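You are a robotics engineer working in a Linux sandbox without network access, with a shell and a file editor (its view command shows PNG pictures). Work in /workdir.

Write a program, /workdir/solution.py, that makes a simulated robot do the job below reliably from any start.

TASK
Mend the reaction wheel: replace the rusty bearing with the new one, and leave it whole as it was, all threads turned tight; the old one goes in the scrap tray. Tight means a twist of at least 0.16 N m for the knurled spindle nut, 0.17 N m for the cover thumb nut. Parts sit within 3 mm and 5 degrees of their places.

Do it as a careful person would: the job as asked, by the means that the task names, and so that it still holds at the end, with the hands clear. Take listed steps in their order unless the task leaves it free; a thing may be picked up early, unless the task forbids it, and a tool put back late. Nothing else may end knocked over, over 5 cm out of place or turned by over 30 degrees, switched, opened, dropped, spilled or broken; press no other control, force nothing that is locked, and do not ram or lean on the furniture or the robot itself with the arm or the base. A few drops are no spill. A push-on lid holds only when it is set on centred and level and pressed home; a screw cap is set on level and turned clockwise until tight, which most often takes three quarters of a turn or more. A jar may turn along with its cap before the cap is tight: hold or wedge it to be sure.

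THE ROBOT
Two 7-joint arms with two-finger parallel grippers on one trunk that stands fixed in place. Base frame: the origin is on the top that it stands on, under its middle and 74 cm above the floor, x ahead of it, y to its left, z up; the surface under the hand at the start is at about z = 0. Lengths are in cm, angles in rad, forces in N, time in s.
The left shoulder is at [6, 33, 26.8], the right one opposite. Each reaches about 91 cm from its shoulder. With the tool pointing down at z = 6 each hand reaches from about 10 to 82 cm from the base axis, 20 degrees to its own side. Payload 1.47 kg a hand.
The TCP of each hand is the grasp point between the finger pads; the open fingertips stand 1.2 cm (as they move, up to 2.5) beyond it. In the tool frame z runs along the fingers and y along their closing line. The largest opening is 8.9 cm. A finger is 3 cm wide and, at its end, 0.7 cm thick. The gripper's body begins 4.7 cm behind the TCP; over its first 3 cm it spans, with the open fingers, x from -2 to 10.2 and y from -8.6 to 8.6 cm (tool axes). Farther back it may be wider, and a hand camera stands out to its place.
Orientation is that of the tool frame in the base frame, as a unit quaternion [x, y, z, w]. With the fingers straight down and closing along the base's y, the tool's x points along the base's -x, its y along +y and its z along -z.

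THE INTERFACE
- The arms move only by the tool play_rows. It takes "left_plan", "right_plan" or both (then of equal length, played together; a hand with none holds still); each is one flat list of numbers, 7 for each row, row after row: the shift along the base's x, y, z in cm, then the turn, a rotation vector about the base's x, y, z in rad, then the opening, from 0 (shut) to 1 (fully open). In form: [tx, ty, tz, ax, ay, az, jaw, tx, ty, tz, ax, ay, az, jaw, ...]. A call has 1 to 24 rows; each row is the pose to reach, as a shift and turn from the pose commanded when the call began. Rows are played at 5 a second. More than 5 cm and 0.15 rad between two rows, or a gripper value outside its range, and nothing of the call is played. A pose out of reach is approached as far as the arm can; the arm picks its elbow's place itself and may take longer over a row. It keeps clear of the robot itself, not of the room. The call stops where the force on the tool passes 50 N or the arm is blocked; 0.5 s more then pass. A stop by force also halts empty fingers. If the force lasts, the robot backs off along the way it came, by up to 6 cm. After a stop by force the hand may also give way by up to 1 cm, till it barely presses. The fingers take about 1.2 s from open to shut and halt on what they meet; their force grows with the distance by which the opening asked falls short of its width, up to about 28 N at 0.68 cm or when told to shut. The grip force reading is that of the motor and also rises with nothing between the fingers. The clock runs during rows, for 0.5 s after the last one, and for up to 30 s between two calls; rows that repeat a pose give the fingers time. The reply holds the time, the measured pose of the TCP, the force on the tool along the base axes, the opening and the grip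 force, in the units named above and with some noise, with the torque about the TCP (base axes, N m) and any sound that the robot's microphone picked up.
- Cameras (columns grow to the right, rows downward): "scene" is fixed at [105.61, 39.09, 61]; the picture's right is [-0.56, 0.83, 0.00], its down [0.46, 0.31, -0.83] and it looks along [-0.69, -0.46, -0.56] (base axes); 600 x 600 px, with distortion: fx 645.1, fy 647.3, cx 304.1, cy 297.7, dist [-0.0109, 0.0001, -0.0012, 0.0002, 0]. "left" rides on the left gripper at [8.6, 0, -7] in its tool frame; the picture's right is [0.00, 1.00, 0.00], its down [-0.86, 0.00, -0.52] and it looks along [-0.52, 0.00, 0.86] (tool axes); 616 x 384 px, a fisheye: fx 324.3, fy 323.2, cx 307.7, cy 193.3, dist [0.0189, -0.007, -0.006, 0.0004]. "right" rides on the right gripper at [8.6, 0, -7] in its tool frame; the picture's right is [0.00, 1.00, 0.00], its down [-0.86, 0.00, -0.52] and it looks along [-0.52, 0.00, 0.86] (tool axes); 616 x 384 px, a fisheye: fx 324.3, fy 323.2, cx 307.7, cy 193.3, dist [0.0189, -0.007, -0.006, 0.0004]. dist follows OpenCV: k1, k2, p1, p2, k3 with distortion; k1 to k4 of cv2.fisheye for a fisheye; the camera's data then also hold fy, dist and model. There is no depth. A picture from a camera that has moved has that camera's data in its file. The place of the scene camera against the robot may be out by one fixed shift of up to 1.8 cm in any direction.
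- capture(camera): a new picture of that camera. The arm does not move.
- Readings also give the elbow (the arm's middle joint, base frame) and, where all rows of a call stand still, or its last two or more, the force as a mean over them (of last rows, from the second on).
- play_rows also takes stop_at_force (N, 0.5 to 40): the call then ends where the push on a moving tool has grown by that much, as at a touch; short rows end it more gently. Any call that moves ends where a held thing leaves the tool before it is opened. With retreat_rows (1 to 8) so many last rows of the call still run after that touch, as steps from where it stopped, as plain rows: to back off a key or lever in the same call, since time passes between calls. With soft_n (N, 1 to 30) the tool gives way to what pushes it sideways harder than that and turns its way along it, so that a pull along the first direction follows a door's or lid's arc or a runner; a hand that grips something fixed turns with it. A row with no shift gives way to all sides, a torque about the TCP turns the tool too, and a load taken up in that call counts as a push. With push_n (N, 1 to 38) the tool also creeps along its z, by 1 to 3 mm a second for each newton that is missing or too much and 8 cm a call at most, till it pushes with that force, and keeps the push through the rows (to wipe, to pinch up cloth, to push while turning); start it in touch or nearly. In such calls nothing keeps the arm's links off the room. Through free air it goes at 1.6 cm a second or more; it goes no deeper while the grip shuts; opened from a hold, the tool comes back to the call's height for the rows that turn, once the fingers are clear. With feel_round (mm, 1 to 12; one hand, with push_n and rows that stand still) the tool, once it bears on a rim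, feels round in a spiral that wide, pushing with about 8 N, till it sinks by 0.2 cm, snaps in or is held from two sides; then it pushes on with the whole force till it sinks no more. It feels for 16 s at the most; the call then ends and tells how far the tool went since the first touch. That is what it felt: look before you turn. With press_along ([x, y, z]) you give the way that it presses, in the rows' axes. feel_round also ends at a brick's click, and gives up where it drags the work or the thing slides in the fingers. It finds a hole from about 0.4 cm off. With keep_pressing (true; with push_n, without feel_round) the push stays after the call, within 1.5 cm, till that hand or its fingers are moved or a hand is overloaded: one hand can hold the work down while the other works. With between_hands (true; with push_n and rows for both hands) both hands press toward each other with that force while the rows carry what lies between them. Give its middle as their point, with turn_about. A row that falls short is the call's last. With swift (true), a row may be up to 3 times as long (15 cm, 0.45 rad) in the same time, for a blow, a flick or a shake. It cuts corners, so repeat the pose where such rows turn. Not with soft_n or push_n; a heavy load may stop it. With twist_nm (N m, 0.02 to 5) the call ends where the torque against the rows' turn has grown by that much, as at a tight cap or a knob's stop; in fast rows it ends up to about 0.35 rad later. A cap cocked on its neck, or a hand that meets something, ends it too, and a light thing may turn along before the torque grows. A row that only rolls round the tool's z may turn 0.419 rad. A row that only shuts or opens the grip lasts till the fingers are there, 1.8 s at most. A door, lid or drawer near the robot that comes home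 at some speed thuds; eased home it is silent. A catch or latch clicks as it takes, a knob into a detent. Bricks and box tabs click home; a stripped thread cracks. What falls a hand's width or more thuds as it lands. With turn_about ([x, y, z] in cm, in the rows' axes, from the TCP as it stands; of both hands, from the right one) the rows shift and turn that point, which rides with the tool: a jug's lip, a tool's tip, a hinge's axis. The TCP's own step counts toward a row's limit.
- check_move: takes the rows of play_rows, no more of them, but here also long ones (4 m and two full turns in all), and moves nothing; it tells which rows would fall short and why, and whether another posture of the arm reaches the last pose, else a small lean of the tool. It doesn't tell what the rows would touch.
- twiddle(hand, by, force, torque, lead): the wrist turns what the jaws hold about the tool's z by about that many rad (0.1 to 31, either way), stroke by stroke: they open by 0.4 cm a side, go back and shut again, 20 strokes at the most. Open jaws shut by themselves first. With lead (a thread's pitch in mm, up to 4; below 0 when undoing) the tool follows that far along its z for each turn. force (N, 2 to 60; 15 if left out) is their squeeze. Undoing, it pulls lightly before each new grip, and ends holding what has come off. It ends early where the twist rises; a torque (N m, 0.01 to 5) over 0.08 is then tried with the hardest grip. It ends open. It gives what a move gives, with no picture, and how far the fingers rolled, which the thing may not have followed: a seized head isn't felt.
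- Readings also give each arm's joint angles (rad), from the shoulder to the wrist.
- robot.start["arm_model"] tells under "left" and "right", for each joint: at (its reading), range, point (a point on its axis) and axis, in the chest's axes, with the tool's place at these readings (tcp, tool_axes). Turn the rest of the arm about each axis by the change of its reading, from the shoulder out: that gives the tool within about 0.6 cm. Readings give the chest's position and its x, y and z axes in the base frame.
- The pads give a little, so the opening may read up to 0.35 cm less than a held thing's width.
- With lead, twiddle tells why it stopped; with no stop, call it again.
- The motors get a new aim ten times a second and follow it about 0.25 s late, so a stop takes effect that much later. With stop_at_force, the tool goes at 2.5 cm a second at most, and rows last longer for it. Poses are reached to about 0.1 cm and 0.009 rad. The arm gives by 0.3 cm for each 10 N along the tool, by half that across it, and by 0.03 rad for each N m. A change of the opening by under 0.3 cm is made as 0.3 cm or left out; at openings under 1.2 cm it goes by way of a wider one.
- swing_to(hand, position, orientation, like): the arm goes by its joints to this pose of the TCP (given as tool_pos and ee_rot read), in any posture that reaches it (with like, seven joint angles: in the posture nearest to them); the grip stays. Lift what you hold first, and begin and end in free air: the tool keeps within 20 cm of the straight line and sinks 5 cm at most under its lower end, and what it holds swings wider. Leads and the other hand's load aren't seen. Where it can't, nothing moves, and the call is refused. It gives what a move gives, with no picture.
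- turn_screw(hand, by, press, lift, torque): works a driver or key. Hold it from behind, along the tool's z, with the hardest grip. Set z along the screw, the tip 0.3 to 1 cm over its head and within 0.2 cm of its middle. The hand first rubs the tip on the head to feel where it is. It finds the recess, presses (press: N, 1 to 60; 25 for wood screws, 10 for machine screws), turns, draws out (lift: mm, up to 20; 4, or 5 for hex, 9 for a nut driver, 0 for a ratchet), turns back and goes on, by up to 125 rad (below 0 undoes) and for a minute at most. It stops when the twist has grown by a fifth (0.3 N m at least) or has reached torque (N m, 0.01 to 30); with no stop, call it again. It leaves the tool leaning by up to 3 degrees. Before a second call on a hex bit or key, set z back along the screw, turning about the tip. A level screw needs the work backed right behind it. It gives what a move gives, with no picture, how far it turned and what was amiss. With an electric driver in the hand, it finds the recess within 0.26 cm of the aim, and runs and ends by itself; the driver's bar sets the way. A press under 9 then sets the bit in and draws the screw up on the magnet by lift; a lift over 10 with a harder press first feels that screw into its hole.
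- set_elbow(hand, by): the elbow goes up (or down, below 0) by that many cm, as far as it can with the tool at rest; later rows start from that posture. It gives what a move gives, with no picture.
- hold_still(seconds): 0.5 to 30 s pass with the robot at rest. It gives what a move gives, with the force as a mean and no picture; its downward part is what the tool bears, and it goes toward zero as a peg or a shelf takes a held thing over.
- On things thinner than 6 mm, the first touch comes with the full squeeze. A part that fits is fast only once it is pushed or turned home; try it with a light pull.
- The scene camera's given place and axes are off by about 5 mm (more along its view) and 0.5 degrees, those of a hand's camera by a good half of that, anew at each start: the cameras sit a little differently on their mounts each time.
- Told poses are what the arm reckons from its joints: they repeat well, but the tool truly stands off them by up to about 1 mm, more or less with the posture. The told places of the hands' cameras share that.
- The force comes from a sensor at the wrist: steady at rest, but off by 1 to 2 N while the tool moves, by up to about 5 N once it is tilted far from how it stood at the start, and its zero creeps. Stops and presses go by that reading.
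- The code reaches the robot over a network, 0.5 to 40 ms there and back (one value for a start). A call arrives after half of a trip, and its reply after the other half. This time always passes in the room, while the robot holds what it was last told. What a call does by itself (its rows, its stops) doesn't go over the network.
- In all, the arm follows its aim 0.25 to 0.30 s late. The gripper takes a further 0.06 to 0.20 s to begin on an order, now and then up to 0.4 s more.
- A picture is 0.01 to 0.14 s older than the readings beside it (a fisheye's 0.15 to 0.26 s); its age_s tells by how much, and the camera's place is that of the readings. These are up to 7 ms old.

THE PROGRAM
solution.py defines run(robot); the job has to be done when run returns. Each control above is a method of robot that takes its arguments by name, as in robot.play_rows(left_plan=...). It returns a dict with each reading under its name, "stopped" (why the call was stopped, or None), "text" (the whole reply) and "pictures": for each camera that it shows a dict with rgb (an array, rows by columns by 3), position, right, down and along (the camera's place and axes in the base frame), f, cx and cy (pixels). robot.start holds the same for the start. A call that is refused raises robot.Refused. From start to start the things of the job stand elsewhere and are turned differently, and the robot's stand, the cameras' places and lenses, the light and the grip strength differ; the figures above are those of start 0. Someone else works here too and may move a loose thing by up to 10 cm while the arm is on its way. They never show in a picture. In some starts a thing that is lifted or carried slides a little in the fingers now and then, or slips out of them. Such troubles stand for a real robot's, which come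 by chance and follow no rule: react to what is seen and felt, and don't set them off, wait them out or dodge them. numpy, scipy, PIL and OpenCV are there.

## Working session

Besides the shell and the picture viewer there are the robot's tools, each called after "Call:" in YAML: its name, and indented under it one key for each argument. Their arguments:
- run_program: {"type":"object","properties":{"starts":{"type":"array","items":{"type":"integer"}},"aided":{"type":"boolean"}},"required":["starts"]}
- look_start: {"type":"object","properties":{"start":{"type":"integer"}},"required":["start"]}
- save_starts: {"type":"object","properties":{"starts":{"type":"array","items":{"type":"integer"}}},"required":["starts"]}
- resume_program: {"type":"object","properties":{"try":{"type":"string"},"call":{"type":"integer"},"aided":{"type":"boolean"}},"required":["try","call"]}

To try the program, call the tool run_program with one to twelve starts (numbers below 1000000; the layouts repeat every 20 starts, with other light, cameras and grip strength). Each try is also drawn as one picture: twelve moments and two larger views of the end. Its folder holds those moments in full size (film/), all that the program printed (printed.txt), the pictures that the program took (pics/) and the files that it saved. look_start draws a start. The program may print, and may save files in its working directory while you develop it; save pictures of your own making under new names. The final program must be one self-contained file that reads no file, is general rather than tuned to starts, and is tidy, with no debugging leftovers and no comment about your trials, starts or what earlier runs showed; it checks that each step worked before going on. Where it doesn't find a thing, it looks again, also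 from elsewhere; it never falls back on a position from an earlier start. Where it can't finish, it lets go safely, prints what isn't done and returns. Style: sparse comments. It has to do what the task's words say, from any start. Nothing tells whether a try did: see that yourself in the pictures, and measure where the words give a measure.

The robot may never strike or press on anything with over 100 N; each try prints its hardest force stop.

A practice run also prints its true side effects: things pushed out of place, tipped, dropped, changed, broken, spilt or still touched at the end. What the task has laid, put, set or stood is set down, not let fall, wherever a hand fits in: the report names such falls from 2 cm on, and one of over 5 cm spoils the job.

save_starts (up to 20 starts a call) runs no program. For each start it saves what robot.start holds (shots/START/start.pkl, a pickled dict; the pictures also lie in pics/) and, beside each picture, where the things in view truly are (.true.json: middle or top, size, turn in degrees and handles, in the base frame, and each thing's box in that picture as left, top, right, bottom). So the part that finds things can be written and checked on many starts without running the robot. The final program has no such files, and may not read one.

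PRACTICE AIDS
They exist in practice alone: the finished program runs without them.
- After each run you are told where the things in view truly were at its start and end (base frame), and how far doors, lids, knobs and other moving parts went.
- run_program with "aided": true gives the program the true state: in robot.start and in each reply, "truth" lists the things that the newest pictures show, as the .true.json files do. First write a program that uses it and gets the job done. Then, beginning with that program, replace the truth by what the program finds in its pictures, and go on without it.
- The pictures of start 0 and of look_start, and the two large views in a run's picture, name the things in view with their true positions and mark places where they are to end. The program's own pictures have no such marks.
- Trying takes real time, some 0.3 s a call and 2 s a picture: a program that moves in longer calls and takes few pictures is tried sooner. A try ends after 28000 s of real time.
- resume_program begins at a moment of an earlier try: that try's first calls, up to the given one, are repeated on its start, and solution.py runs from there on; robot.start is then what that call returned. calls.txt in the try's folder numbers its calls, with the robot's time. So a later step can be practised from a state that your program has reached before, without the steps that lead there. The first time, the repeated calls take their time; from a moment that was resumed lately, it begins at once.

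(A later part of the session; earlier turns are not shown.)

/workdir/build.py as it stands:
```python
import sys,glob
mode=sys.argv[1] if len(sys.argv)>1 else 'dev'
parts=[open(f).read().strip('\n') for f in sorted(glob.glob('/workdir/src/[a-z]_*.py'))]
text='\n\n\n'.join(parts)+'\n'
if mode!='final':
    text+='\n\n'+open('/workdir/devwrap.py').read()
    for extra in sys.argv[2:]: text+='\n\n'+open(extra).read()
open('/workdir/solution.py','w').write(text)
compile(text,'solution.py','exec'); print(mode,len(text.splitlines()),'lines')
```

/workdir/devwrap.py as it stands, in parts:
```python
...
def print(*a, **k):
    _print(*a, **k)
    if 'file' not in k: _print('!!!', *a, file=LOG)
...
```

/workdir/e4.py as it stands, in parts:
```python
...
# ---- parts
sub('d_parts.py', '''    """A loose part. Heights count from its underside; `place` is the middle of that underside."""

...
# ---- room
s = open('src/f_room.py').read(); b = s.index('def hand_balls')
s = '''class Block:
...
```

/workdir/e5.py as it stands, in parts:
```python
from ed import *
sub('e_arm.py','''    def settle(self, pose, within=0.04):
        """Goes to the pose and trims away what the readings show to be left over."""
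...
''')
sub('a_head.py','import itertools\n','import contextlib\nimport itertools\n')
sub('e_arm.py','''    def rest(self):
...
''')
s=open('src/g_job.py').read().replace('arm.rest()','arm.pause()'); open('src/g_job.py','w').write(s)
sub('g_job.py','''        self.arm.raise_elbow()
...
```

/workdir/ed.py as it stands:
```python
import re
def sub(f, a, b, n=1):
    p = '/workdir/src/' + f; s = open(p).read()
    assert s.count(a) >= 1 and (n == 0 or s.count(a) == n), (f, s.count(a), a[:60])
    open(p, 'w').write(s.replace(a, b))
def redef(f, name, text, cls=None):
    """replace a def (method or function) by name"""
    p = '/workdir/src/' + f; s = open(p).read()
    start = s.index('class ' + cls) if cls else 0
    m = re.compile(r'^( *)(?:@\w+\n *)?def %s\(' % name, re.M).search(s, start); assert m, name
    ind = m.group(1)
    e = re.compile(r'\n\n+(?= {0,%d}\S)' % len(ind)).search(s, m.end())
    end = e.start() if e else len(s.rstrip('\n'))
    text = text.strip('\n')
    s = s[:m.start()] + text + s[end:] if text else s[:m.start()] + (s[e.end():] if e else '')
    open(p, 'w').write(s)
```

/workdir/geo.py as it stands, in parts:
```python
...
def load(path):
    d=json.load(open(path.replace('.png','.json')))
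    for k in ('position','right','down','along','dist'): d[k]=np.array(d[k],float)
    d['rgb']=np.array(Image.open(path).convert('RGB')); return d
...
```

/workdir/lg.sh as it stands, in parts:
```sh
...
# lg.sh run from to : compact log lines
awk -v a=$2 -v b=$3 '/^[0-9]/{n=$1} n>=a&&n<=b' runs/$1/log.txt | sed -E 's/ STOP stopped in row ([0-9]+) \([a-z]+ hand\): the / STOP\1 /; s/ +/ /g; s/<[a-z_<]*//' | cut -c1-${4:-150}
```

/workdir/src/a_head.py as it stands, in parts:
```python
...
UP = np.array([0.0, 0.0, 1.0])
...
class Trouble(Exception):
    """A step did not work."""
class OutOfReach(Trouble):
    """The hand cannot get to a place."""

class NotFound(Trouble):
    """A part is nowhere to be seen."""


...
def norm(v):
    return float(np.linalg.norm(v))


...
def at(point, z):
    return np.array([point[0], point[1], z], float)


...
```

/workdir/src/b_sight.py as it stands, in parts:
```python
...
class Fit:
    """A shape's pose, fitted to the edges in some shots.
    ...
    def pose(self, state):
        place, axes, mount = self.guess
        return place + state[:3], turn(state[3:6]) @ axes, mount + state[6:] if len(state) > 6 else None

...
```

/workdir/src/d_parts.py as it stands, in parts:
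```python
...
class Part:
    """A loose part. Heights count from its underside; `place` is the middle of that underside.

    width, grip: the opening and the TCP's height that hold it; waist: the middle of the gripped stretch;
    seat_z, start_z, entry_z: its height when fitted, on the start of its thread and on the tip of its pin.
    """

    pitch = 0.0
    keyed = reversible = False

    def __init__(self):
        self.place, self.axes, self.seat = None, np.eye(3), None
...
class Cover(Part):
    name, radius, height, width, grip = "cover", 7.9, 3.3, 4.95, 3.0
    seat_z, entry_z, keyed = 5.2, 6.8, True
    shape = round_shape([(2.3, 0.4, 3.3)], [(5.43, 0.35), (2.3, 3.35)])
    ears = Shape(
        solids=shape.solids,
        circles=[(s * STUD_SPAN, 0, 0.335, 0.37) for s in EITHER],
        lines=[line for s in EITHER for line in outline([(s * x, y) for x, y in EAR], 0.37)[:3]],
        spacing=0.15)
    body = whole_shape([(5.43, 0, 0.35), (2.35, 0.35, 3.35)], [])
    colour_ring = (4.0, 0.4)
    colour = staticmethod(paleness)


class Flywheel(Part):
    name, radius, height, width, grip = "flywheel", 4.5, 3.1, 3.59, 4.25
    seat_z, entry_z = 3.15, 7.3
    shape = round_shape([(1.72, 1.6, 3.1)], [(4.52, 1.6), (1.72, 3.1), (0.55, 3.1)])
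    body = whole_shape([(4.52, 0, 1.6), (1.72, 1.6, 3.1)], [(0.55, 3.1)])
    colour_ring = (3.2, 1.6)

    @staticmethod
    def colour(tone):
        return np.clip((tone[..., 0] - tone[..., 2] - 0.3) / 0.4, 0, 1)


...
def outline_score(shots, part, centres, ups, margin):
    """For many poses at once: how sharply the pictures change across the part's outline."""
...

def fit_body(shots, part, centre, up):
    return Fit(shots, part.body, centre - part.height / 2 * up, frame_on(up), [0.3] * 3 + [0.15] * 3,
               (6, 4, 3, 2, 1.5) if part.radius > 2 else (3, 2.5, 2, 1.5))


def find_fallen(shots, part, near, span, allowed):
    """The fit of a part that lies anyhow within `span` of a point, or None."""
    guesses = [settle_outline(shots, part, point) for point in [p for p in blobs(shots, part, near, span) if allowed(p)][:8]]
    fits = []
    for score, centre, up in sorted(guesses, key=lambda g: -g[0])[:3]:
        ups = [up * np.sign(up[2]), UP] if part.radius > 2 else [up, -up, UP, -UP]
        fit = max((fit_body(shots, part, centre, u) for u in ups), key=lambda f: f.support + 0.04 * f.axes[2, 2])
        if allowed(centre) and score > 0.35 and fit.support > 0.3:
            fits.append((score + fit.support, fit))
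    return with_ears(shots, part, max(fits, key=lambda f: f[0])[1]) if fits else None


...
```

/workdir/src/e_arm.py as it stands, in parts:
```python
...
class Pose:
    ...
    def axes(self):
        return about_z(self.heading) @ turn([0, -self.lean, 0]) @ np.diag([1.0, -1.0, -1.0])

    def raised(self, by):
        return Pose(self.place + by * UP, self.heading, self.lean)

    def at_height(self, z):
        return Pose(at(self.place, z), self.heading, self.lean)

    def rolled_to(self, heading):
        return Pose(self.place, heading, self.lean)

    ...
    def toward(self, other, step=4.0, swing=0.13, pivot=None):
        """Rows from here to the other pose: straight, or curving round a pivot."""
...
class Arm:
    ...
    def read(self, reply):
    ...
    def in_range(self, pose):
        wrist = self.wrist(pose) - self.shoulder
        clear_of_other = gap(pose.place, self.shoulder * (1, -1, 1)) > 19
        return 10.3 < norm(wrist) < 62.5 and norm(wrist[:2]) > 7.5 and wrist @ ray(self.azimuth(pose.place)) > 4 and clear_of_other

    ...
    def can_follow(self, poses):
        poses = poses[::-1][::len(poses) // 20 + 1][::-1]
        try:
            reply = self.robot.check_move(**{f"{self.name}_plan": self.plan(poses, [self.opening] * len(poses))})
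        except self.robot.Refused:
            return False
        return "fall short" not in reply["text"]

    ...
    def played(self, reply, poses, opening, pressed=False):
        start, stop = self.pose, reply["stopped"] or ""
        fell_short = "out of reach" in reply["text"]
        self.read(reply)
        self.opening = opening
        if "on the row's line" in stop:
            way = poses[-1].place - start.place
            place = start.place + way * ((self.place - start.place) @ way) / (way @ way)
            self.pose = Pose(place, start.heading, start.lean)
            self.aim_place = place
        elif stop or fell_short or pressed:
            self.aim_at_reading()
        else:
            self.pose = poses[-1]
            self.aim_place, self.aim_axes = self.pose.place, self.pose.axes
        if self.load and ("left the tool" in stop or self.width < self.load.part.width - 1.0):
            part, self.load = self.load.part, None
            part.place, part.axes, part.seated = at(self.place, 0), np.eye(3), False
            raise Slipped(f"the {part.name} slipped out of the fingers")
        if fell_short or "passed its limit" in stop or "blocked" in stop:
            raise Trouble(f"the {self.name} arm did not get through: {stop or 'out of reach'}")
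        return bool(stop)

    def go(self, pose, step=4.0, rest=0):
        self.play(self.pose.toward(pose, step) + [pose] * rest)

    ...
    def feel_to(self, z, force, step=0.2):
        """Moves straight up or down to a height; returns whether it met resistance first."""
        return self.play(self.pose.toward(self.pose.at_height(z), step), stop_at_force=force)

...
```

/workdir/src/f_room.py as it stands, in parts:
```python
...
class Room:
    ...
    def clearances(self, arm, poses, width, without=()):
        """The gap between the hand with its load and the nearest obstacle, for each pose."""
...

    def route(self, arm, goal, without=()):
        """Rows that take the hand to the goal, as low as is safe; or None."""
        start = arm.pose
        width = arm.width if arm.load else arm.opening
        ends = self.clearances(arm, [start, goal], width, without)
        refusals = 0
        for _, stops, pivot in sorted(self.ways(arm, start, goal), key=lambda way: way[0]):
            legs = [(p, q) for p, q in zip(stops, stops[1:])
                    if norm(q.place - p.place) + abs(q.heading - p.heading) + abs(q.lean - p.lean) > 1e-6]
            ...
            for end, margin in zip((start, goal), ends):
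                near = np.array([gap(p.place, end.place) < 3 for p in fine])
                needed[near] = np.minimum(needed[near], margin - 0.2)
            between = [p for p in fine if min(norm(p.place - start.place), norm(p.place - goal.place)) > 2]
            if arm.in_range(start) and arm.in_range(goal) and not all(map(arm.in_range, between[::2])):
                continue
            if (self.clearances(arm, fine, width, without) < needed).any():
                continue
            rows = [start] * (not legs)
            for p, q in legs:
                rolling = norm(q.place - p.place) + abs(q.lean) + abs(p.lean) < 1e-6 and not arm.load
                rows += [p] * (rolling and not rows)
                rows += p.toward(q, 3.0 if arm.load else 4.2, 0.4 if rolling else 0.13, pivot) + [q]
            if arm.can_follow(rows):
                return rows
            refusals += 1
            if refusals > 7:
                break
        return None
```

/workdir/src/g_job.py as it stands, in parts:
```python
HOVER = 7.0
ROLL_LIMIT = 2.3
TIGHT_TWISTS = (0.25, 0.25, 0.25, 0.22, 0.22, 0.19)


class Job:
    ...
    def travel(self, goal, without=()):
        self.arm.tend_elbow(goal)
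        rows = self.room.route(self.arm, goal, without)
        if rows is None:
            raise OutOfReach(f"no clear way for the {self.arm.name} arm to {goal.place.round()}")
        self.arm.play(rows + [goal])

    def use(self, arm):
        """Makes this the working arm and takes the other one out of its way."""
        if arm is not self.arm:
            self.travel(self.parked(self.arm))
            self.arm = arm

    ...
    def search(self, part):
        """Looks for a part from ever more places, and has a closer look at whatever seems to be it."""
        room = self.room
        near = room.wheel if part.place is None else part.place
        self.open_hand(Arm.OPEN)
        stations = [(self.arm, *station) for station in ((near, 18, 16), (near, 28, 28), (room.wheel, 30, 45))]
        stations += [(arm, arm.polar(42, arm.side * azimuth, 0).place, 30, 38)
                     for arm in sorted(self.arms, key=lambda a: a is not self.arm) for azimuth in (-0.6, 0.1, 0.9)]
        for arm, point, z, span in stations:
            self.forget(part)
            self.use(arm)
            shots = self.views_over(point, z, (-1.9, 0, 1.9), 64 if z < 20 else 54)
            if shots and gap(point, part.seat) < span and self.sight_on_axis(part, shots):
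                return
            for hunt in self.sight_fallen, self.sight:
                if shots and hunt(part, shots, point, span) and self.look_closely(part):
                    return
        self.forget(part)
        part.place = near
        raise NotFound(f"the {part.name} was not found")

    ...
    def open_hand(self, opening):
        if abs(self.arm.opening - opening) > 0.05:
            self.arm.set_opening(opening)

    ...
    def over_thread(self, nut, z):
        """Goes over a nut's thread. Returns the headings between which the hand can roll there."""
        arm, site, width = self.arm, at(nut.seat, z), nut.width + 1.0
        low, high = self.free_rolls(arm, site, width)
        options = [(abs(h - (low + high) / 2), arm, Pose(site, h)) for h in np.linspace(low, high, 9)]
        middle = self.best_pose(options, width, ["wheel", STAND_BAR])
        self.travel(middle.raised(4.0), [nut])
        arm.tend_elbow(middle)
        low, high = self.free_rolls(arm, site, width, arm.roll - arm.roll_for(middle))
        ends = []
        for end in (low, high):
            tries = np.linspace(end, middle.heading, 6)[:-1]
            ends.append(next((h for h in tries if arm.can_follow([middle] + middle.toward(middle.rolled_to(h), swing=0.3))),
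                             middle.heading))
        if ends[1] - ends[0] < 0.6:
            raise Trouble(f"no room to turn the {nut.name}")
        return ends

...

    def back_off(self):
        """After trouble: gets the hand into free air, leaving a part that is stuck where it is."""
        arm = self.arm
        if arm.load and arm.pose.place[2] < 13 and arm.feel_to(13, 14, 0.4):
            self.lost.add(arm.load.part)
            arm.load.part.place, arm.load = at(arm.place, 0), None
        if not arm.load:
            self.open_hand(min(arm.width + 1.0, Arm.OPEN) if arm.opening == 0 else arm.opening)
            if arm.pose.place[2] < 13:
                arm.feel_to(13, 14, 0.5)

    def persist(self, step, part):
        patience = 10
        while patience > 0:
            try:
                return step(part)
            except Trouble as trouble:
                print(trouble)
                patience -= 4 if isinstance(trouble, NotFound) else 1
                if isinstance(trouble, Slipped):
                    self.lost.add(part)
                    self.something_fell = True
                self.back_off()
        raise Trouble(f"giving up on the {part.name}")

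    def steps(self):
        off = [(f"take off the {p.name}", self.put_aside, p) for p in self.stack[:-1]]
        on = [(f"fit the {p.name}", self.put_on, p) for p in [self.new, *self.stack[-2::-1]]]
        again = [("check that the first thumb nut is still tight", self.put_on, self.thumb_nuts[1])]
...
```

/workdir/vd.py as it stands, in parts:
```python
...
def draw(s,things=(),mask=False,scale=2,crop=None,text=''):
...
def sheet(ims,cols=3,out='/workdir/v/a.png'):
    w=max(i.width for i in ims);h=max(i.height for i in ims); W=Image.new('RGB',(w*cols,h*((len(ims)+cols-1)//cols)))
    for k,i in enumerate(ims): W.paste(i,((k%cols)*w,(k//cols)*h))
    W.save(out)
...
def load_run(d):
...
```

```bash
cd /workdir && grep -B3 -A45 -m1 '!!!' runs/027_start106/log.txt | grep -v 'hold \|settle' | sed -E 's/<[a-z_<]*//; s/ T\[[^]]*\]//' | cut -c1-170; grep 'fallen\|sight\|!!!' runs/027_start106/log.txt | tail -42 | cut -c1-150 | head -30
```

```text
206 384 l feel_to 12 stop_=14 [33.17 17.12 12.10] h-0.53 l0.003 F[-0.1 0.1 -5.3] w3.48 j-0.04 e56   
207 385 l lift 1  [33.16 17.09 13.33] h-0.53 l0.004 F[0.1 0.0 -5.1] w3.48 j-0.04 e55   
210 386 l travel 12  [16.23 11.27 13.38] h-1.15 l0.007 F[0.3 0.2 0.4] w0.00 j-0.20 e51 STOP stopped in row 7 (left hand): the held thing left the tool;   
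!!! the flywheel slipped out of the fingers
211 388 l set_opening 1  [16.23 11.28 13.36] h-1.15 l0.004 F[0.7 0.1 0.1] w1.00 j-0.20 e51   
212 390 l set_opening 1  [16.23 11.28 13.35] h-1.15 l0.004 F[0.4 0.1 0.2] w8.88 j-0.20 e51   
214 394 l travel 20  [16.26 11.29 18.01] h-3.03 l0.006 F[0.0 0.3 0.1] w8.88 j-1.79 e50   
218 398 l travel 8  [16.23 11.28 17.98] h-1.13 l0.002 F[0.2 0.0 0.1] w8.88 j-0.20 e50   
222 401 l travel 8  [16.22 11.25 18.03] h0.77 l0.002 F[-0.0 0.1 -0.1] w8.88 j1.39 e45   
   fallen flywheel shot 26 n 3 span 16 at [25.30 4.24 3.01] tilt 0 sup 0.50 err [0.10 -0.06 1.41] yaw -116.0 tilt 180 BAD
226 406 l travel 7  [25.29 4.24 15.01] h0.72 l0.002 F[0.4 -0.3 -0.3] w8.88 j1.35 e54   
230 409 l travel 8  [25.32 4.23 15.01] h-0.98 l0.004 F[0.1 0.1 0.1] w8.88 j-0.20 e55   
234 412 l travel 8  [25.26 4.23 15.01] h-2.68 l0.000 F[-0.0 -0.2 0.0] w8.88 j-1.78 e56   
   fallen flywheel shot 29 n 3 span 3.3499999999999996 at [25.32 4.31 3.01] tilt 0 sup 0.43 err [0.12 0.01 1.41] yaw -116.0 tilt 180 BAD
239 418 l travel 8  [25.33 4.34 12.71] h-2.18 l0.002 F[0.4 -0.3 -0.3] w8.88 j-1.31 e56   
240 419 l set_opening 1  [25.33 4.34 12.71] h-2.18 l0.002 F[0.1 -0.2 -0.1] w4.80 j-1.31 e56   
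242 422 l feel_to 7 stop_=7 [25.31 4.35 5.71] h-2.18 l0.002 F[0.2 -0.2 0.1] w4.80 j-1.24 e56   
243 424 l close_on 2  [25.31 4.35 5.71] h-2.18 l0.002 F[0.3 -0.2 0.1] w0.00 j-1.24 e56   
244 426 l set_opening 1  [25.31 4.35 5.70] h-2.18 l0.002 F[0.3 -0.2 0.1] w4.76 j-1.24 e56   
!!! the fingers missed the flywheel
245 429 l feel_to 15 stop_=14 [25.33 4.29 13.00] h-2.18 l0.002 F[0.3 -0.1 0.0] w4.76 j-1.31 e56   
246 431 l set_opening 1  [25.33 4.27 13.00] h-2.18 l0.002 F[0.2 -0.1 0.0] w8.88 j-1.31 e56   
248 433 l travel 7  [25.32 4.36 17.98] h-2.88 l0.000 F[0.2 -0.1 0.2] w8.88 j-1.98 e56   
252 436 l travel 8  [25.40 4.35 18.00] h-0.98 l0.002 F[0.4 -0.0 0.1] w8.88 j-0.21 e55   
256 439 l travel 8  [25.33 4.34 18.01] h0.92 l0.002 F[0.3 -0.1 0.1] w8.88 j1.50 e53   
   sight flywheel shot 32 span 0.4 NONE err [7.97 12.76 3.10] yaw -116.0 tilt 180 BAD
   fallen flywheel shot 32 n 3 span 16 at [25.34 4.25 2.99] tilt 0 sup 0.46 err [0.14 -0.05 1.39] yaw -116.0 tilt 180 BAD
260 444 l travel 6  [25.33 4.28 15.01] h0.72 l0.003 F[0.6 -0.3 -0.2] w8.88 j1.33 e54   
264 448 l travel 8  [25.31 4.28 14.95] h-0.98 l0.004 F[0.1 0.1 0.3] w8.88 j-0.20 e55   
268 451 l travel 8  [25.31 4.26 15.00] h-2.68 l0.002 F[0.3 -0.0 0.1] w8.88 j-1.80 e56   
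   fallen flywheel shot 35 n 3 span 3.3499999999999996 at [25.34 4.33 2.90] tilt 0 sup 0.36 err [0.14 0.03 1.30] yaw -116.0 tilt 180 BAD
273 456 l travel 8  [25.27 4.35 12.59] h-2.18 l0.000 F[0.7 -0.2 -0.1] w8.88 j-1.32 e56   
274 457 l set_opening 1  [25.35 4.34 12.59] h-2.18 l0.000 F[0.4 -0.1 0.1] w4.80 j-1.32 e56   
276 460 l feel_to 7 stop_=7 [25.32 4.38 5.56] h-2.18 l0.002 F[0.2 -0.2 0.1] w4.80 j-1.24 e56   
277 462 l close_on 2  [25.31 4.39 5.58] h-2.18 l0.002 F[0.3 -0.1 0.2] w0.00 j-1.24 e56   
   sight thumb nut shot 17 span 2.0 at [48.78 24.49 0.00] yaw -0.0 sup 0.65 n 55 err [0.08 -0.11 0.00] yaw -121.0 tilt 0
   sight thumb nut shot 19 span 2.0 at [37.34 35.06 0.00] yaw -0.0 sup 0.65 n 55 err [0.04 -0.04 0.00] yaw -131.0 tilt 0
   sight cover shot 21 span 2.0 at [63.26 27.02 -0.02] yaw -5.8 sup 0.70 n 144 err [0.06 0.02 -0.07] yaw 174.0 tilt 0
   sight spindle nut shot 23 span 2.0 at [32.80 41.57 -0.00] yaw 0.0 sup 0.66 n 63 err [0.10 -0.03 -0.05] yaw -118.0 tilt 0
!!! the flywheel slipped out of the fingers
   fallen flywheel shot 26 n 3 span 16 at [25.30 4.24 3.01] tilt 0 sup 0.50 err [0.10 -0.06 1.41] yaw -116.0 tilt 180 BAD
   fallen flywheel shot 29 n 3 span 3.3499999999999996 at [25.32 4.31 3.01] tilt 0 sup 0.43 err [0.12 0.01 1.41] yaw -116.0 tilt 180 BAD
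!!! the fingers missed the flywheel
   sight flywheel shot 32 span 0.4 NONE err [7.97 12.76 3.10] yaw -116.0 tilt 180 BAD
   fallen flywheel shot 32 n 3 span 16 at [25.34 4.25 2.99] tilt 0 sup 0.46 err [0.14 -0.05 1.39] yaw -116.0 tilt 180 BAD
   fallen flywheel shot 35 n 3 span 3.3499999999999996 at [25.34 4.33 2.90] tilt 0 sup 0.36 err [0.14 0.03 1.30] yaw -116.0 tilt 180 BAD
!!! the fingers missed the flywheel
   sight flywheel shot 38 span 0.4 NONE err [7.97 12.76 3.10] yaw -116.0 tilt 180 BAD
   fallen flywheel shot 38 n 3 span 16 at [25.34 4.27 2.98] tilt 0 sup 0.45 err [0.14 -0.03 1.38] yaw -116.0 tilt 180 BAD
   fallen flywheel shot 41 n 3 span 3.3499999999999996 at [25.52 4.47 2.39] tilt 0 sup 0.33 err [0.32 0.17 0.79] yaw -116.0 tilt 180 BAD
!!! the fingers missed the flywheel
   sight flywheel shot 44 span 0.4 NONE truth -
   fallen flywheel shot 44 n 3 span 16 at [25.37 4.24 3.01] tilt 0 sup 0.44 truth -
   fallen flywheel shot 47 n 3 span 3.3499999999999996 at [25.55 4.44 2.38] tilt 0 sup 0.30 truth -
!!! the fingers missed the flywheel
   sight flywheel shot 50 span 0.4 NONE err [14.67 9.26 3.10] yaw -115.0 tilt 180 BAD
   fallen flywheel shot 50 n 3 span 16 at [18.56 7.74 2.95] tilt 0 sup 0.43 err [0.06 -0.06 1.35] yaw -115.0 tilt 180 BAD
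   fallen flywheel shot 53 n 3 span 3.3499999999999996 at [18.80 7.88 2.35] tilt 0 sup 0.31 err [0.30 0.08 0.75] yaw -115.0 tilt 180 BAD
!!! the fingers missed the flywheel
   fallen flywheel shot 56 n 3 span 16 at [18.66 7.69 2.94] tilt 0 sup 0.41 err [0.16 -0.01 1.34] yaw -116.0 tilt 180 BAD
   fallen flywheel shot 59 n 3 span 3.3499999999999996 at [18.74 7.76 2.62] tilt 0 sup 0.31 err [0.24 0.06 1.02] yaw -116.0 tilt 180 BAD
!!! the fingers missed the flywheel
   fallen flywheel shot 62 n 3 span 16 at [18.64 7.68 2.95] tilt 0 sup 0.43 err [0.14 -0.02 1.35] yaw -116.0 tilt 180 BAD
   fallen flywheel shot 65 n 3 span 3.3499999999999996 at [18.84 7.83 2.38] tilt 0 sup 0.30 err [0.34 0.13 0.78] yaw -116.0 tilt 180 BAD
!!! the fingers met something at the flywheel
```

```bash
cd /workdir && for f in runs/0[12]*/log.txt; do grep -B1 'slipped out' $f | grep -v '^--' | paste - - | sed -E "s|^|$(echo $f | cut -d/ -f2) |; s/<[a-z_<]*//; s/ h-?[0-9.]+ l.*STOP stopped in//; s/\(.*!!!//; s/slipped.*//" ; done | cut -c1-140 | tail -40; grep -B6 -A3 -m1 '!!!' runs/027_start108/log.txt | cut -c1-170;  grep -B6 -A3 -m1 '!!!' runs/027_start113/log.txt | cut -c1-170
```

```text
019_start3 275 435 r feel_to 13 stop_=14 [21.29 10.40 10.48] row 13  the rusty bearing 
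019_start4 385 657 l travel 20  [29.66 13.65 11.85] h0.79 l0.000 F[-0.0 0.3 -0.2] T[-0.04 -0.04 -0.01] w0.00 j1.29 e55   	!!! the cover 
019_start4 481 806 l lift 3  [50.47 39.59 8.04] row 3  the cover 
019_start5 320 539 l lift 3  [19.80 -3.51 7.59] row 3  the spindle nut 
023_start15 315 527 l travel 16  [62.32 25.88 13.56] row 5  the flywheel 
023_start17 150 272 l travel 20  [40.50 34.43 14.52] row 9  the cover 
023_start4 290 499 l travel 19  [40.89 52.18 13.49] row 4  the flywheel 
023_start8 214 405 l travel 15  [44.05 14.13 13.73] row 6  the flywheel 
026_start8 191 367 l travel 22  [57.96 10.82 13.58] row 6  the spindle nut 
027_start101 145 270 l travel 13  [29.92 -15.74 7.97] row 13  the cover 
027_start101 243 439 l feel_to 12 stop_=14 [29.52 20.77 12.17] row 12  the flywheel 
027_start101 319 536 l travel 24  [35.85 24.43 11.96] row 19  the new bearing 
027_start106 210 386 l travel 12  [16.23 11.27 13.38] row 7  the flywheel 
298 506 l settle<come_down<pick_up<hold_ 2  [31.41 21.58 7.03] h-0.42 l0.006 F[-0.4 0.0 0.0] T[0.01 -0.07 0.00] w5.77 j0.05 e56   
299 506 l settle<come_down<pick_up<hold_ 2  [31.58 21.59 7.04] h-0.41 l0.003 F[-0.4 0.3 -0.2] T[-0.01 -0.07 0.00] w5.77 j0.07 e56   
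300 507 l settle<come_down<pick_up<hold_ 2  [31.43 21.59 7.02] h-0.42 l0.003 F[-0.2 0.3 -0.2] T[-0.01 -0.03 0.01] w5.77 j0.06 e56   
301 509 l feel_to<come_down<pick_up<hold 7 stop_=7 [31.45 21.63 4.23] h-0.42 l0.003 F[-0.2 0.0 0.3] T[0.02 -0.05 0.02] w5.77 j0.05 e56   
302 512 l close_on<pick_up<hold_well<put 2  [31.45 21.63 4.23] h-0.42 l0.003 F[-0.2 0.1 0.3] T[0.01 -0.02 0.01] w0.00 j0.05 e56   
303 513 l set_opening<open_hand<check_gr 1  [31.45 21.63 4.23] h-0.42 l0.003 F[-0.1 0.1 0.3] T[0.00 -0.04 0.01] w4.79 j0.05 e56   
!!! the fingers missed the flywheel
304 518 l feel_to<back_off 18 stop_=14 [31.45 21.61 13.02] h-0.42 l0.004 F[-0.1 0.0 -0.1] T[0.02 -0.02 0.01] w4.79 j0.08 e54   
305 519 l set_opening<open_hand<search<p 1  [31.47 21.60 13.01] h-0.42 l0.003 F[-0.1 -0.2 -0.1] T[0.04 -0.01 0.01] w8.88 j0.08 e54   
307 524 l travel<views_over<search<put_o 20  [31.46 21.63 18.05] h1.48 l0.004 F[-0.5 0.2 0.0] T[0.00 -0.09 0.01] w8.88 j1.75 e53   
   sight new bearing shot 28 span 1.5 at [29.54 21.44 -0.01] yaw 0.0 sup 0.82 n 139 err [-0.06 -0.06 -0.01] yaw -69.0 tilt 0
262 470 l set_opening<open_hand<pick_up< 1  [29.50 21.54 9.57] h0.75 l0.006 F[0.5 -0.8 0.1] T[0.11 0.07 0.00] w5.36 j1.00 e54   
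263 471 l settle<come_down<pick_up<hold_ 3  [29.55 21.42 5.30] h0.75 l0.006 F[0.4 -0.5 0.0] T[0.07 0.06 -0.01] w5.36 j1.02 e55   
264 472 l settle<come_down<pick_up<hold_ 2  [29.54 21.47 5.42] h0.75 l0.004 F[0.5 -0.4 -0.3] T[0.07 0.07 -0.01] w5.36 j1.01 e55   
265 474 l feel_to<come_down<pick_up<hold 7 stop_=7 [29.54 21.39 3.20] h0.75 l0.009 F[0.0 0.3 1.7] T[0.09 0.01 0.01] w5.36 j1.02 e56 STOP stopped in row 7 (left hand): the
266 476 l feel_to<come_down<pick_up<hold 6 stop_=20 [29.50 21.43 6.14] h0.75 l0.004 F[0.4 -0.3 -0.2] T[0.04 0.07 0.00] w5.36 j1.01 e55   
!!! the fingers met something at the new bearing
267 480 l feel_to<back_off 14 stop_=14 [29.55 21.40 12.94] h0.75 l0.002 F[0.3 -0.6 0.1] T[0.09 0.05 0.00] w5.36 j1.00 e53   
268 481 l set_opening<open_hand<search<p 1  [29.55 21.40 12.93] h0.75 l0.002 F[0.3 -0.5 0.1] T[0.08 0.04 0.00] w8.84 j1.00 e53   
270 483 l travel<views_over<search<put_o 7  [29.57 21.44 17.97] h1.44 l0.006 F[0.3 -0.6 -0.0] T[0.07 0.05 0.00] w8.84 j1.59 e50   
```

```bash
cd /workdir && cat > e6.py <<'E'
from ed import *
sub('g_job.py','''        ends = []
        for end in (low, high):
            tries = np.linspace(end, middle.heading, 6)[:-1]
            ends.append(next((h for h in tries if arm.can_follow([middle] + middle.toward(middle.rolled_to(h), swing=0.3))),
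                             middle.heading))
''','''        ends = []
        for end, spare in ((low, -0.25), (high, 0.25)):
            tries = np.linspace(end, middle.heading, 9)[:-1]
            ends.append(next((h for h in tries if arm.can_follow([middle] + middle.toward(middle.rolled_to(h + spare), swing=0.3))),
                             middle.heading))
''')
redef('g_job.py','back_off','''
    def back_off(self):
        """After trouble: gets the hand into free air, leaving a part that is stuck where it is."""
        arm = self.arm
        if not arm.load and arm.opening == 0:
            self.open_hand(min(arm.width + 1.0, Arm.OPEN))
        for unwind in (0, 0.6, 0.6):
            with contextlib.suppress(OutOfReach):
                if unwind:
                    arm.go(arm.pose.rolled_to(arm.pose.heading - math.copysign(unwind, arm.roll)))
                if arm.pose.place[2] < 12.5 and arm.feel_to(13, 14, 0.4) and arm.load:
                    self.lost.add(arm.load.part)
                    arm.load.part.place, arm.load = at(arm.place, 0), None
                    self.open_hand(min(arm.width + 1.0, Arm.OPEN))
                    arm.feel_to(13, 14, 0.4)
                return
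''')
sub('e_arm.py','''        if fell_short or "passed its limit" in stop or "blocked" in stop:
            raise Trouble(f"the {self.name} arm did not get through: {stop or 'out of reach'}")
''','''        if "passed its limit" in stop or "blocked" in stop:
            raise Trouble(f"the {self.name} arm met something")
        if fell_short:
            raise OutOfReach(f"the {self.name} arm fell short")
''')
redef('g_job.py','persist','''
    def persist(self, step, part):
        """Does a step, and after trouble takes it up again from wherever the part then is."""
        patience = PATIENCE
        while patience > 0:
            try:
                if patience < PATIENCE:
                    self.back_off()
                return step(part)
            except Trouble as trouble:
                print(trouble)
                patience -= 4 if isinstance(trouble, Hopeless) else 1
                if isinstance(trouble, Slipped):
                    self.lost.add(part)
                    self.something_fell = True
        raise Trouble(f"giving up on the {part.name}")
''')
sub('g_job.py','ROLL_LIMIT = 2.3\n','ROLL_LIMIT = 2.3\nPATIENCE = 12\n')
sub('a_head.py','''class NotFound(Trouble):
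    """A part is nowhere to be seen."""''','''class Hopeless(Trouble):
    """Another attempt is unlikely to help."""''')
sub('g_job.py','raise NotFound(','raise Hopeless(')
sub('d_parts.py','''        ups = [up * np.sign(up[2]), UP] if part.radius > 2 else [up, -up, UP, -UP]
        fit = max((fit_body(shots, part, centre, u) for u in ups), key=lambda f: f.support + 0.04 * f.axes[2, 2])''','''        fit = max((fit_body(shots, part, centre, u) for u in (up, -up, UP, -UP)), key=lambda f: f.support + 0.04 * f.axes[2, 2])''')
sub('f_room.py','''            rows = [start] * (not legs)
            for p, q in legs:
                rolling = norm(q.place - p.place) + abs(q.lean) + abs(p.lean) < 1e-6 and not arm.load
                rows += [p] * (rolling and not rows)
                rows += p.toward(q, 3.0 if arm.load else 4.2, 0.4 if rolling else 0.13, pivot) + [q]
            if arm.can_follow(rows):
                return rows
''','''            rows = [start] * (not legs)
            for p, q in legs:
                rolling = norm(q.place - p.place) + abs(q.lean) + abs(p.lean) < 1e-6 and not arm.load
                rows += [p] * (rolling and not rows)
                rows += p.toward(q, 3.4 if arm.load else 4.2, 0.4 if rolling else 0.13, pivot) + [q]
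            for choice in [self.lowered(arm, rows, without)] * bool(arm.load) + [rows]:
                if arm.can_follow(choice):
                    return choice
''')
sub('f_room.py','''    def route(self, arm, goal, without=()):''','''    def lowered(self, arm, rows, without):
        """The rows sunk toward the lower end's height, wherever there is room under the load."""
        rows = [arm.pose, *rows]
        heights = np.array([row.place[2] for row in rows])
        lows = heights.copy()
        for z in np.arange(min(heights[0], heights[-1]), heights.max(), 0.8)[::-1]:
            fine = [p.at_height(z) for a, b in zip(rows, rows[1:] + rows[-1:]) for p in (a, a.toward(b, 1e9, 1e9, None, 2)[0])]
            free = (self.clearances(arm, fine, arm.width, without) > 1.5) & [arm.in_range(p) for p in fine]
            lows = np.where(ndimage.minimum_filter1d(free, 3)[::2] & (lows < z + 0.81), np.minimum(z, lows), lows)
        lows[[0, -1]] = heights[[0, -1]]
        apart = np.abs(np.subtract.outer(*[np.arange(len(rows))] * 2))
        return [row.at_height(z) for row, z in zip(rows, np.minimum((lows - 3.0 * apart).max(1), heights))][1:]

    def route(self, arm, goal, without=()):''')
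E
echo
```

```text
(no output)
```

```bash
cd /workdir && python3 - <<'E'
s=open('e6.py').read()
a=s.index("    def lowered(self"); b=s.index("    def route(self, arm, goal, without=()):''')")
s=s[:a]+'''    def lowered(self, arm, rows, without):
        """The rows sunk toward the height of their lower end, wherever there is room under the load."""
        rows = [arm.pose, *rows]
        heights = np.array([row.place[2] for row in rows])
        lows = heights.copy()
        for z in np.arange(min(heights[0], heights[-1]), heights.max(), 0.8)[::-1]:
            poses = [row.at_height(z) for row in rows]
            free = (self.clearances(arm, poses, arm.width, without) > 1.8) & list(map(arm.in_range, poses))
            lows = np.where(ndimage.minimum_filter1d(free, 3) & (lows < z + 0.81), np.minimum(z, lows), lows)
        lows[[0, -1]] = heights[[0, -1]]
        apart = np.abs(np.arange(len(rows)) - np.arange(len(rows))[:, None])
        return [row.at_height(z) for row, z in zip(rows, np.minimum((lows - 3.0 * apart).max(1), heights))][1:]

'''+s[b:]
s+='''
sub('g_job.py',"""        self.travel(pose.raised(5.0))
        if abs(load.lean)""","""        self.travel(pose.raised(3.6))
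        if abs(load.lean)""")
sub('g_job.py',"""        if part.seated and part.pitch:
            self.use(self.main)""","""        if part.radius > 2 and part.tilt > 1.2:
            self.lost.add(part)
            raise Hopeless(f"the {part.name} lies so that the hand cannot take it")
        if part.seated and part.pitch:
            self.use(self.main)""")
'''
open('e6.py','w').write(s)
E
python3 e6.py && python3 build.py dev && cat t13.py vd.py | head -80
```

```text
dev 2060 lines
from vd import *
def groups(S):
    G = [s for s in S if s and 'search' in s.meta['who']]
    return [G[i:i + 3] for i in range(0, len(G) - 2, 3)]
ims = []
for d, gi, names in (('023_start8', 0, ['flywheel', 'thumb nut', 'spindle nut', 'new bearing']), ('023_start8', 1, ['flywheel', 'cover']), ('023_start17', 0, ['cover', 'thumb nut', 'new bearing']), ('023_start17', 1, ['cover', 'thumb nut']), ('019_start5', 0, ['spindle nut', 'thumb nut']), ('023_start4', 0, ['flywheel']), ('019_start3', 0, ['rusty bearing']), ('019_start4', 0, ['cover'])):
    G = groups(load_run(d))[gi]
    for name in names:
        K = KIND[name](); T = [t for s in G for t in true_parts(s) if t[0].name == name]
        if not T: continue
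        t = max(T, key=lambda t: t[3]['tilt'])[3]; c = np.array(t['centre']); t0 = time.time()
        others = [np.array(u[3]['centre']) for s in G for u in true_parts(s) if u[0].radius < 2 and norm(np.array(u[3]['centre']) - c) > 0.5]
        f = find_fallen(G, K, c + (3, -4, 0), 16, lambda p: all(gap(p, o) > 1.8 for o in others) or K.radius > 2)
        if f is None: print(d, name, 'NONE', t); continue
        print(d, gi, name, 'err', (f.place + f.axes[:, 2] * K.height / 2 - c).round(2), 'tilt %.0f/%s sup %.2f score %.2f %.1fs' % (math.degrees(f.tilt), t['tilt'], f.support, f.score, time.time() - t0))
        ims.append(draw(G[0], [(K.body, f.place, f.axes)], scale=2 if K.radius > 2 else 4, crop=300))
sheet(ims, 6)
# offline helpers for vision work
import glob, json, os, sys, time, pickle
for _f in sorted(glob.glob('/workdir/src/[a-d]_*.py')): exec(compile(open(_f).read(),_f,'exec'))
from PIL import Image, ImageDraw
np.set_printoptions(precision=3,suppress=True,linewidth=170)
_o=pickle.load(open('/workdir/shots/0/start.pkl','rb')); _p=_o['pictures']['left']
_Rt=Rotation.from_quat(_o['left_ee_rot']).as_matrix()
CAM_AX=np.array([[0,1,0],[-0.8572,0,-0.515],[-0.515,0,0.8572]]); CAM_P=np.round((np.array(_p['position'])-_o['left_tool_pos'])@_Rt,2)
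def shot(path,mount=None,width=8.88):
    d=json.load(open(path.replace('.png','.json'))); d['rgb']=np.array(Image.open(path).convert('RGB'))
    A=np.array([d['right'],d['down'],d['along']]); Rt=A.T@CAM_AX
    s=Shot(d,np.array(d['position'])-Rt@CAM_P,Rt,width,np.zeros(6) if mount is None else mount); s.path=path
    return s
def draw(s,things=(),mask=False,scale=2,crop=None,text=''):
    im=s.rgb.copy()
    if mask:
        X,Y=np.meshgrid(np.arange(-60,60,0.25),np.arange(-60,60,0.25)); P=np.stack([X+s.eye[0],Y+s.eye[1],0*X+s.eye[2]-30],-1)
        uv=s.project(P); ok=s.shows(P,uv); ins=(uv[...,0]>4)&(uv[...,0]<610)&(uv[...,1]>4)&(uv[...,1]<379)
        q=uv[ins&~ok].round().astype(int); im[q[:,1],q[:,0],1]=160
    im=Image.fromarray(im).resize((616*scale,384*scale),Image.BICUBIC); D=ImageDraw.Draw(im); allp=[]
    for shape,place,axes in things:
        loc,w=shape.edges((s.eye-place)@axes); P=place+loc@axes.T; uv=s.project(P); ok=s.shows(P,uv)
        for u,v in (uv[ok]+0.5)*scale: D.ellipse([u-1,v-1,u+0.5,v+0.5],fill=(0,255,0)); allp.append((u,v))
    if crop and allp:
        c=(np.min(allp,0)+np.max(allp,0))/2; im=im.crop((int(c[0]-crop/2),int(c[1]-crop/2),int(c[0]+crop/2),int(c[1]+crop/2)))
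    ImageDraw.Draw(im).text((3,3),text or '/'.join(s.path.split('/')[-3::2]),fill=(255,255,0))
    return im
def sheet(ims,cols=3,out='/workdir/v/a.png'):
    w=max(i.width for i in ims);h=max(i.height for i in ims); W=Image.new('RGB',(w*cols,h*((len(ims)+cols-1)//cols)))
    for k,i in enumerate(ims): W.paste(i,((k%cols)*w,(k//cols)*h))
    W.save(out)
def surveys():
    for d in sorted(glob.glob('/workdir/runs/01[45]_start*'),key=lambda d:int(d.split('start')[-1])):
        T=json.load(open(d+'/truth.json')); T.setdefault('scrap tray',[dict(centre=[*T['scrap'][0]['top'][:2],1.3],yaw=T['scrap'][0]['yaw'])] if 'scrap' in T else [dict(centre=[76,-8.7,1.3],yaw=0)]); T.setdefault('leaflet',[dict(centre=[-19.1,-4,13.3],yaw=90)]); M={'left':np.zeros(6),'right':np.zeros(6)}
        F=[f for f in sorted(glob.glob(d+'/pics/*t.png'))]
        S=[shot(f,M[f.split('_')[-1][:-4]]) for f in F]
        yield int(d.split('start')[-1]),T,S[:10],S[10:]
def load_run(d):
    M=pickle.load(open(f'/workdir/runs/{d}/shots.pkl','rb')); out=[]
    files={int(f.split('/')[-1].split('_')[0]):f for f in glob.glob(f'/workdir/runs/{d}/pics/*t.png')}
    eyes={k:np.array(json.load(open(f.replace('.png','.json')))['position']) for k,f in files.items()}; used=set([0])
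    for m in M:
        k=min((k for k in files if k not in used and norm(eyes[k]-m['eye'])<1e-6),default=None)
        if k is None: out.append(None); continue
        used.add(k); f=files[k]
        p=json.load(open(f.replace('.png','.json'))); p['rgb']=np.array(Image.open(f).convert('RGB'))
        s=Shot(p,m['place'],m['axes'],m['width'],M[-1]['mount'] if m['hand']==M[-1]['hand'] else m['mount']); s.path=f; s.meta=m; out.append(s)
    return out
KIND={c.name:c for c in (ThumbNut,SpindleNut,Cover,Flywheel,NewBearing,OldBearing)}
TNAME = {'thumb nut': 'thumb nut', 'spindle nut': 'spindle nut', 'cover': 'wheel cover', 'flywheel': 'flywheel', 'new bearing': 'new bearing', 'rusty bearing': 'rusty'}
def true_parts(s):
    for t in s.meta['truth'] or []:
        for k,n in TNAME.items():
            if n in t['name'] and 'centre' in t: yield KIND[k],np.array([*t['centre'][:2],t['foot_top_z'][0]]),about_z(math.radians(t['yaw'])),t
```

```bash
cd /workdir && cat > t17.py <<'E'
from vd import *
S=load_run('027_start106'); ims=[]
for a in (24,27,30,33):
    G=S[a:a+3]; K=Flywheel(); c=np.array([25.2,4.3,1.55]); t0=time.time()
    f=find_fallen(G,K,c+(3,-4,0),16 if a in (24,30) else 6,lambda p:True)
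    print(a,(f.place+f.axes[:,2]*K.height/2-c).round(2),math.degrees(f.tilt),f.support,time.time()-t0)
    ims.append(draw(G[0],[(K.body,f.place,f.axes)],scale=1,crop=300))
sheet(ims,4)
E
python3 t17.py
```

```text
Traceback (most recent call last):
  File "/workdir/t17.py", line 6, in <module>
    print(a,(f.place+f.axes[:,2]*K.height/2-c).round(2),math.degrees(f.tilt),f.support,time.time()-t0)
             ^^^^^^^
AttributeError: 'NoneType' object has no attribute 'place'
```

View /workdir/v/a.png

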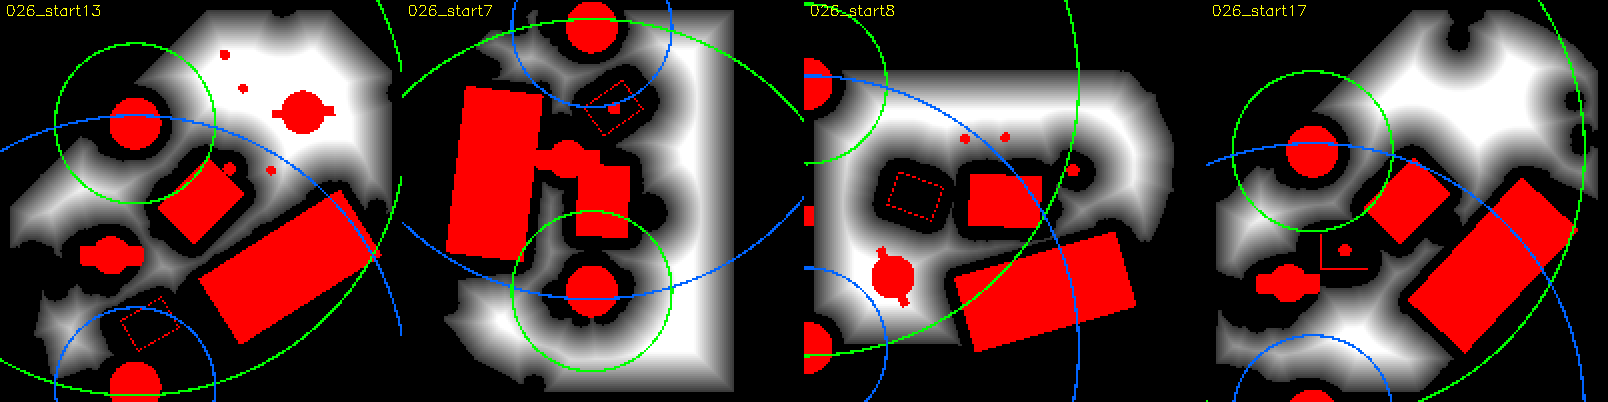

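```bash
cd /workdir && cat > t17.py <<'E'
from vd import *
S=load_run('027_start106'); ims=[]
for a in (24,27,30,33):
    G=S[a:a+3]; K=Flywheel(); c=np.array([25.2,4.3,1.55]); t0=time.time()
    print([s.meta['who'][:22] for s in G])
    for up in (UP,-UP):
        for cc in (c,c+1.5*UP):
            f=fit_body(G,K,cc,up); print('  ',up[2],cc[2],(f.place+f.axes[:,2]*K.height/2-c).round(2),round(math.degrees(f.tilt)),round(f.support,2),f.count,outline_score(G,K,cc[None],up[None],0.13))
    f=fit_body(G,K,c,-UP)
    ims.append(draw(G[0],[(K.body,f.place,f.axes)],scale=2,crop=400))
sheet(ims,4)
E
python3 t17.py
```

```text
['views_over<search<put_', 'views_over<search<put_', 'views_over<search<put_']
   1.0 1.55 [ 0.16 -0.08  0.08] 4 0.37 537 [0.307]
   1.0 3.05 [ 0.09 -0.06  1.46] 1 0.5 552 [0.586]
   -1.0 1.55 [ 0.09 -0.04 -0.04] 179 0.82 267 [0.59]
   -1.0 3.05 [ 0.1  -0.02  1.57] 178 0.42 276 [0.406]
['views_over<look_closel', 'views_over<look_closel', 'views_over<look_closel']
   1.0 1.55 [0.09 0.04 0.06] 0 0.37 641 [0.431]
   1.0 3.05 [0.11 0.02 1.47] 1 0.45 644 [0.582]
   -1.0 1.55 [ 0.08  0.03 -0.04] 178 0.64 294 [0.579]
   -1.0 3.05 [-0.09  0.12  1.41] 174 0.23 292 [0.403]
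['views_over<search<put_', 'views_over<search<put_', 'views_over<search<put_']
   1.0 1.55 [ 0.03 -0.01 -0.09] 2 0.37 643 [0.416]
   1.0 3.05 [ 0.14 -0.05  1.45] 1 0.46 643 [0.603]
   -1.0 1.55 [ 0.11 -0.03 -0.05] 179 0.65 293 [0.603]
   -1.0 3.05 [ 0.14 -0.03  1.56] 177 0.32 294 [0.41]
['views_over<look_closel', 'views_over<look_closel', 'views_over<look_closel']
   1.0 1.55 [ 0.02  0.01 -0.03] 2 0.32 642 [0.425]
   1.0 3.05 [ 0.12 -0.02  1.48] 0 0.43 641 [0.597]
   -1.0 1.55 [ 0.1  -0.   -0.04] 179 0.65 295 [0.596]
   -1.0 3.05 [-0.09  0.08  1.47] 173 0.26 290 [0.41]
```

View /workdir/v/a.png

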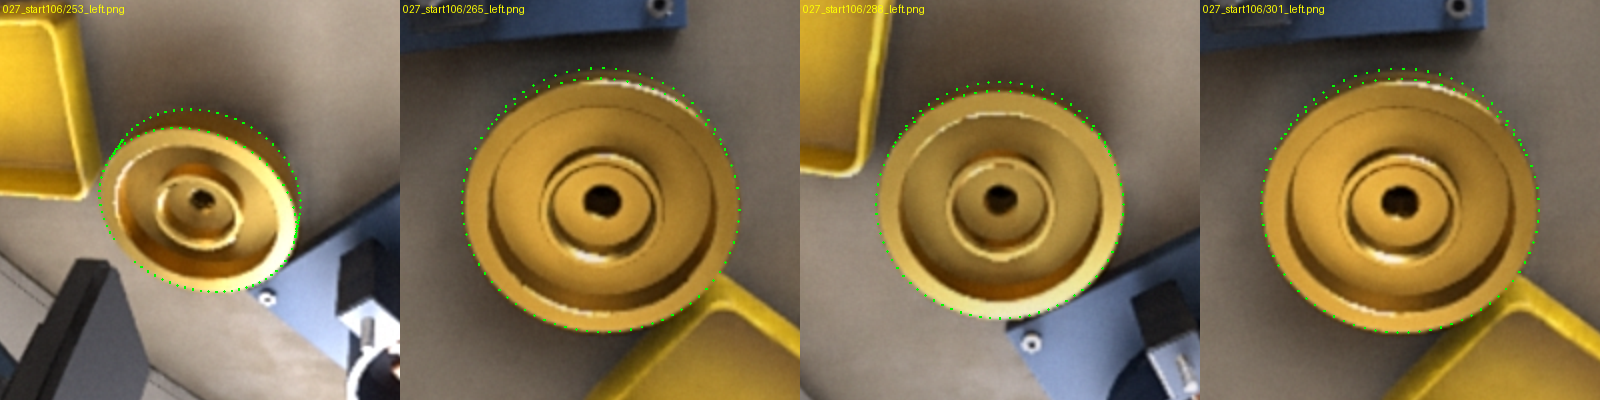

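```bash
cd /workdir && cat > e7.py <<'E'
from ed import *
sub('d_parts.py','''        fit = max((fit_body(shots, part, centre, u) for u in (up, -up, UP, -UP)), key=lambda f: f.support + 0.04 * f.axes[2, 2])''','''        waist = centre + (part.waist - part.height / 2) * up
        fit = max((fit_body(shots, part, waist, u) for u in (up, -up, UP, -UP)), key=lambda f: f.support + 0.04 * f.axes[2, 2])''')
sub('d_parts.py','''def fit_body(shots, part, centre, up):
    return Fit(shots, part.body, centre - part.height / 2 * up,''','''def fit_body(shots, part, waist, up):
    return Fit(shots, part.body, waist - part.waist * up,''')
sub('d_parts.py','''name, radius, height, width, grip = "cover", 7.9, 3.3, 4.95, 3.0''','''name, radius, height, width, grip, waist = "cover", 7.9, 3.3, 4.95, 3.0, 0.18''')
sub('d_parts.py','''name, radius, height, width, grip = "flywheel", 4.5, 3.1, 3.59, 4.25''','''name, radius, height, width, grip, waist = "flywheel", 4.5, 3.1, 3.59, 4.25, 0.8''')
sub('d_parts.py','waist: the middle of the gripped stretch;','waist: the middle of its widest stretch;')
E
python3 e7.py; cat > t17.py <<'E'
from vd import *
S=load_run('027_start106'); ims=[]
for a in (24,27,30,33):
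    G=S[a:a+3]; K=Flywheel(); c=np.array([25.2,4.3,1.55]); t0=time.time()
    f=find_fallen(G,K,c+(1,1,0),16 if a in (24,30) else 3.35,lambda p:True)
    print(a,f and ((f.place+f.axes[:,2]*K.height/2-c).round(2),math.degrees(f.tilt),f.support,time.time()-t0))
E
python3 t17.py; sed -i 's/ score %.2f//; s/f.score, //' t13.py; python3 t13.py; python3 build.py dev
```

```text
24 (array([ 0.09, -0.04, -0.04]), 179.31837746899103, 0.8132725358009338, 2.343137264251709)
27 (array([ 0.09,  0.03, -0.05]), 178.19103793914167, 0.6391322612762451, 1.071805715560913)
30 (array([ 0.11, -0.02, -0.07]), 178.8299331035137, 0.6653383374214172, 1.4890687465667725)
33 (array([ 0.11, -0.02, -0.04]), 179.31654281987193, 0.6410555839538574, 1.1287727355957031)
023_start8 0 flywheel err [-0.1   0.14 -1.43] tilt 166/14 sup 0.77 1.5s
023_start8 0 thumb nut err [  8.19 -14.98   4.92] tilt 3/0 sup 0.36 2.9s
023_start8 0 spindle nut err [ 1.85  0.94 -1.12] tilt 50/0 sup 0.38 2.0s
023_start8 new bearing NONE {'name': 'new bearing', 'centre': [72.3, 11.2, 0.7], 'size': [3.2, 3.2, 1.4], 'yaw': -71.0, 'tilt': 0, 'foot_top_z': [0.0, 1.4]}
023_start8 1 flywheel err [-0.11  0.14 -1.48] tilt 166/14 sup 0.87 1.1s
023_start8 1 cover err [-0.09 -0.3  -0.49] tilt 2/0 sup 0.59 2.5s
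023_start17 0 cover err [-0.86 -1.25 -2.49] tilt 150/31 sup 0.73 3.1s
023_start17 0 thumb nut err [ 0.08 -0.07 -0.09] tilt 96/90 sup 0.43 2.1s
023_start17 0 new bearing err [ -0.3 -12.7   4.4] tilt 72/0 sup 0.52 3.2s
023_start17 1 cover err [-0.79 -1.26 -2.44] tilt 150/31 sup 0.78 2.9s
023_start17 1 thumb nut err [ 0.11 -0.05 -0.25] tilt 93/90 sup 0.44 1.5s
019_start5 0 spindle nut err [-0.04 -0.02 -0.13] tilt 4/180 sup 0.62 2.2s
019_start5 0 thumb nut err [ 0.   -0.    0.08] tilt 1/0 sup 0.63 3.0s
023_start4 0 flywheel err [ 0.11  0.08 -1.53] tilt 179/0 sup 0.74 1.2s
019_start3 0 rusty bearing err [ 0.01 -0.08  0.02] tilt 1/0 sup 0.63 2.1s
019_start4 0 cover err [ 0.11  0.08 -0.05] tilt 1/0 sup 0.60 2.4s
dev 2061 lines
```

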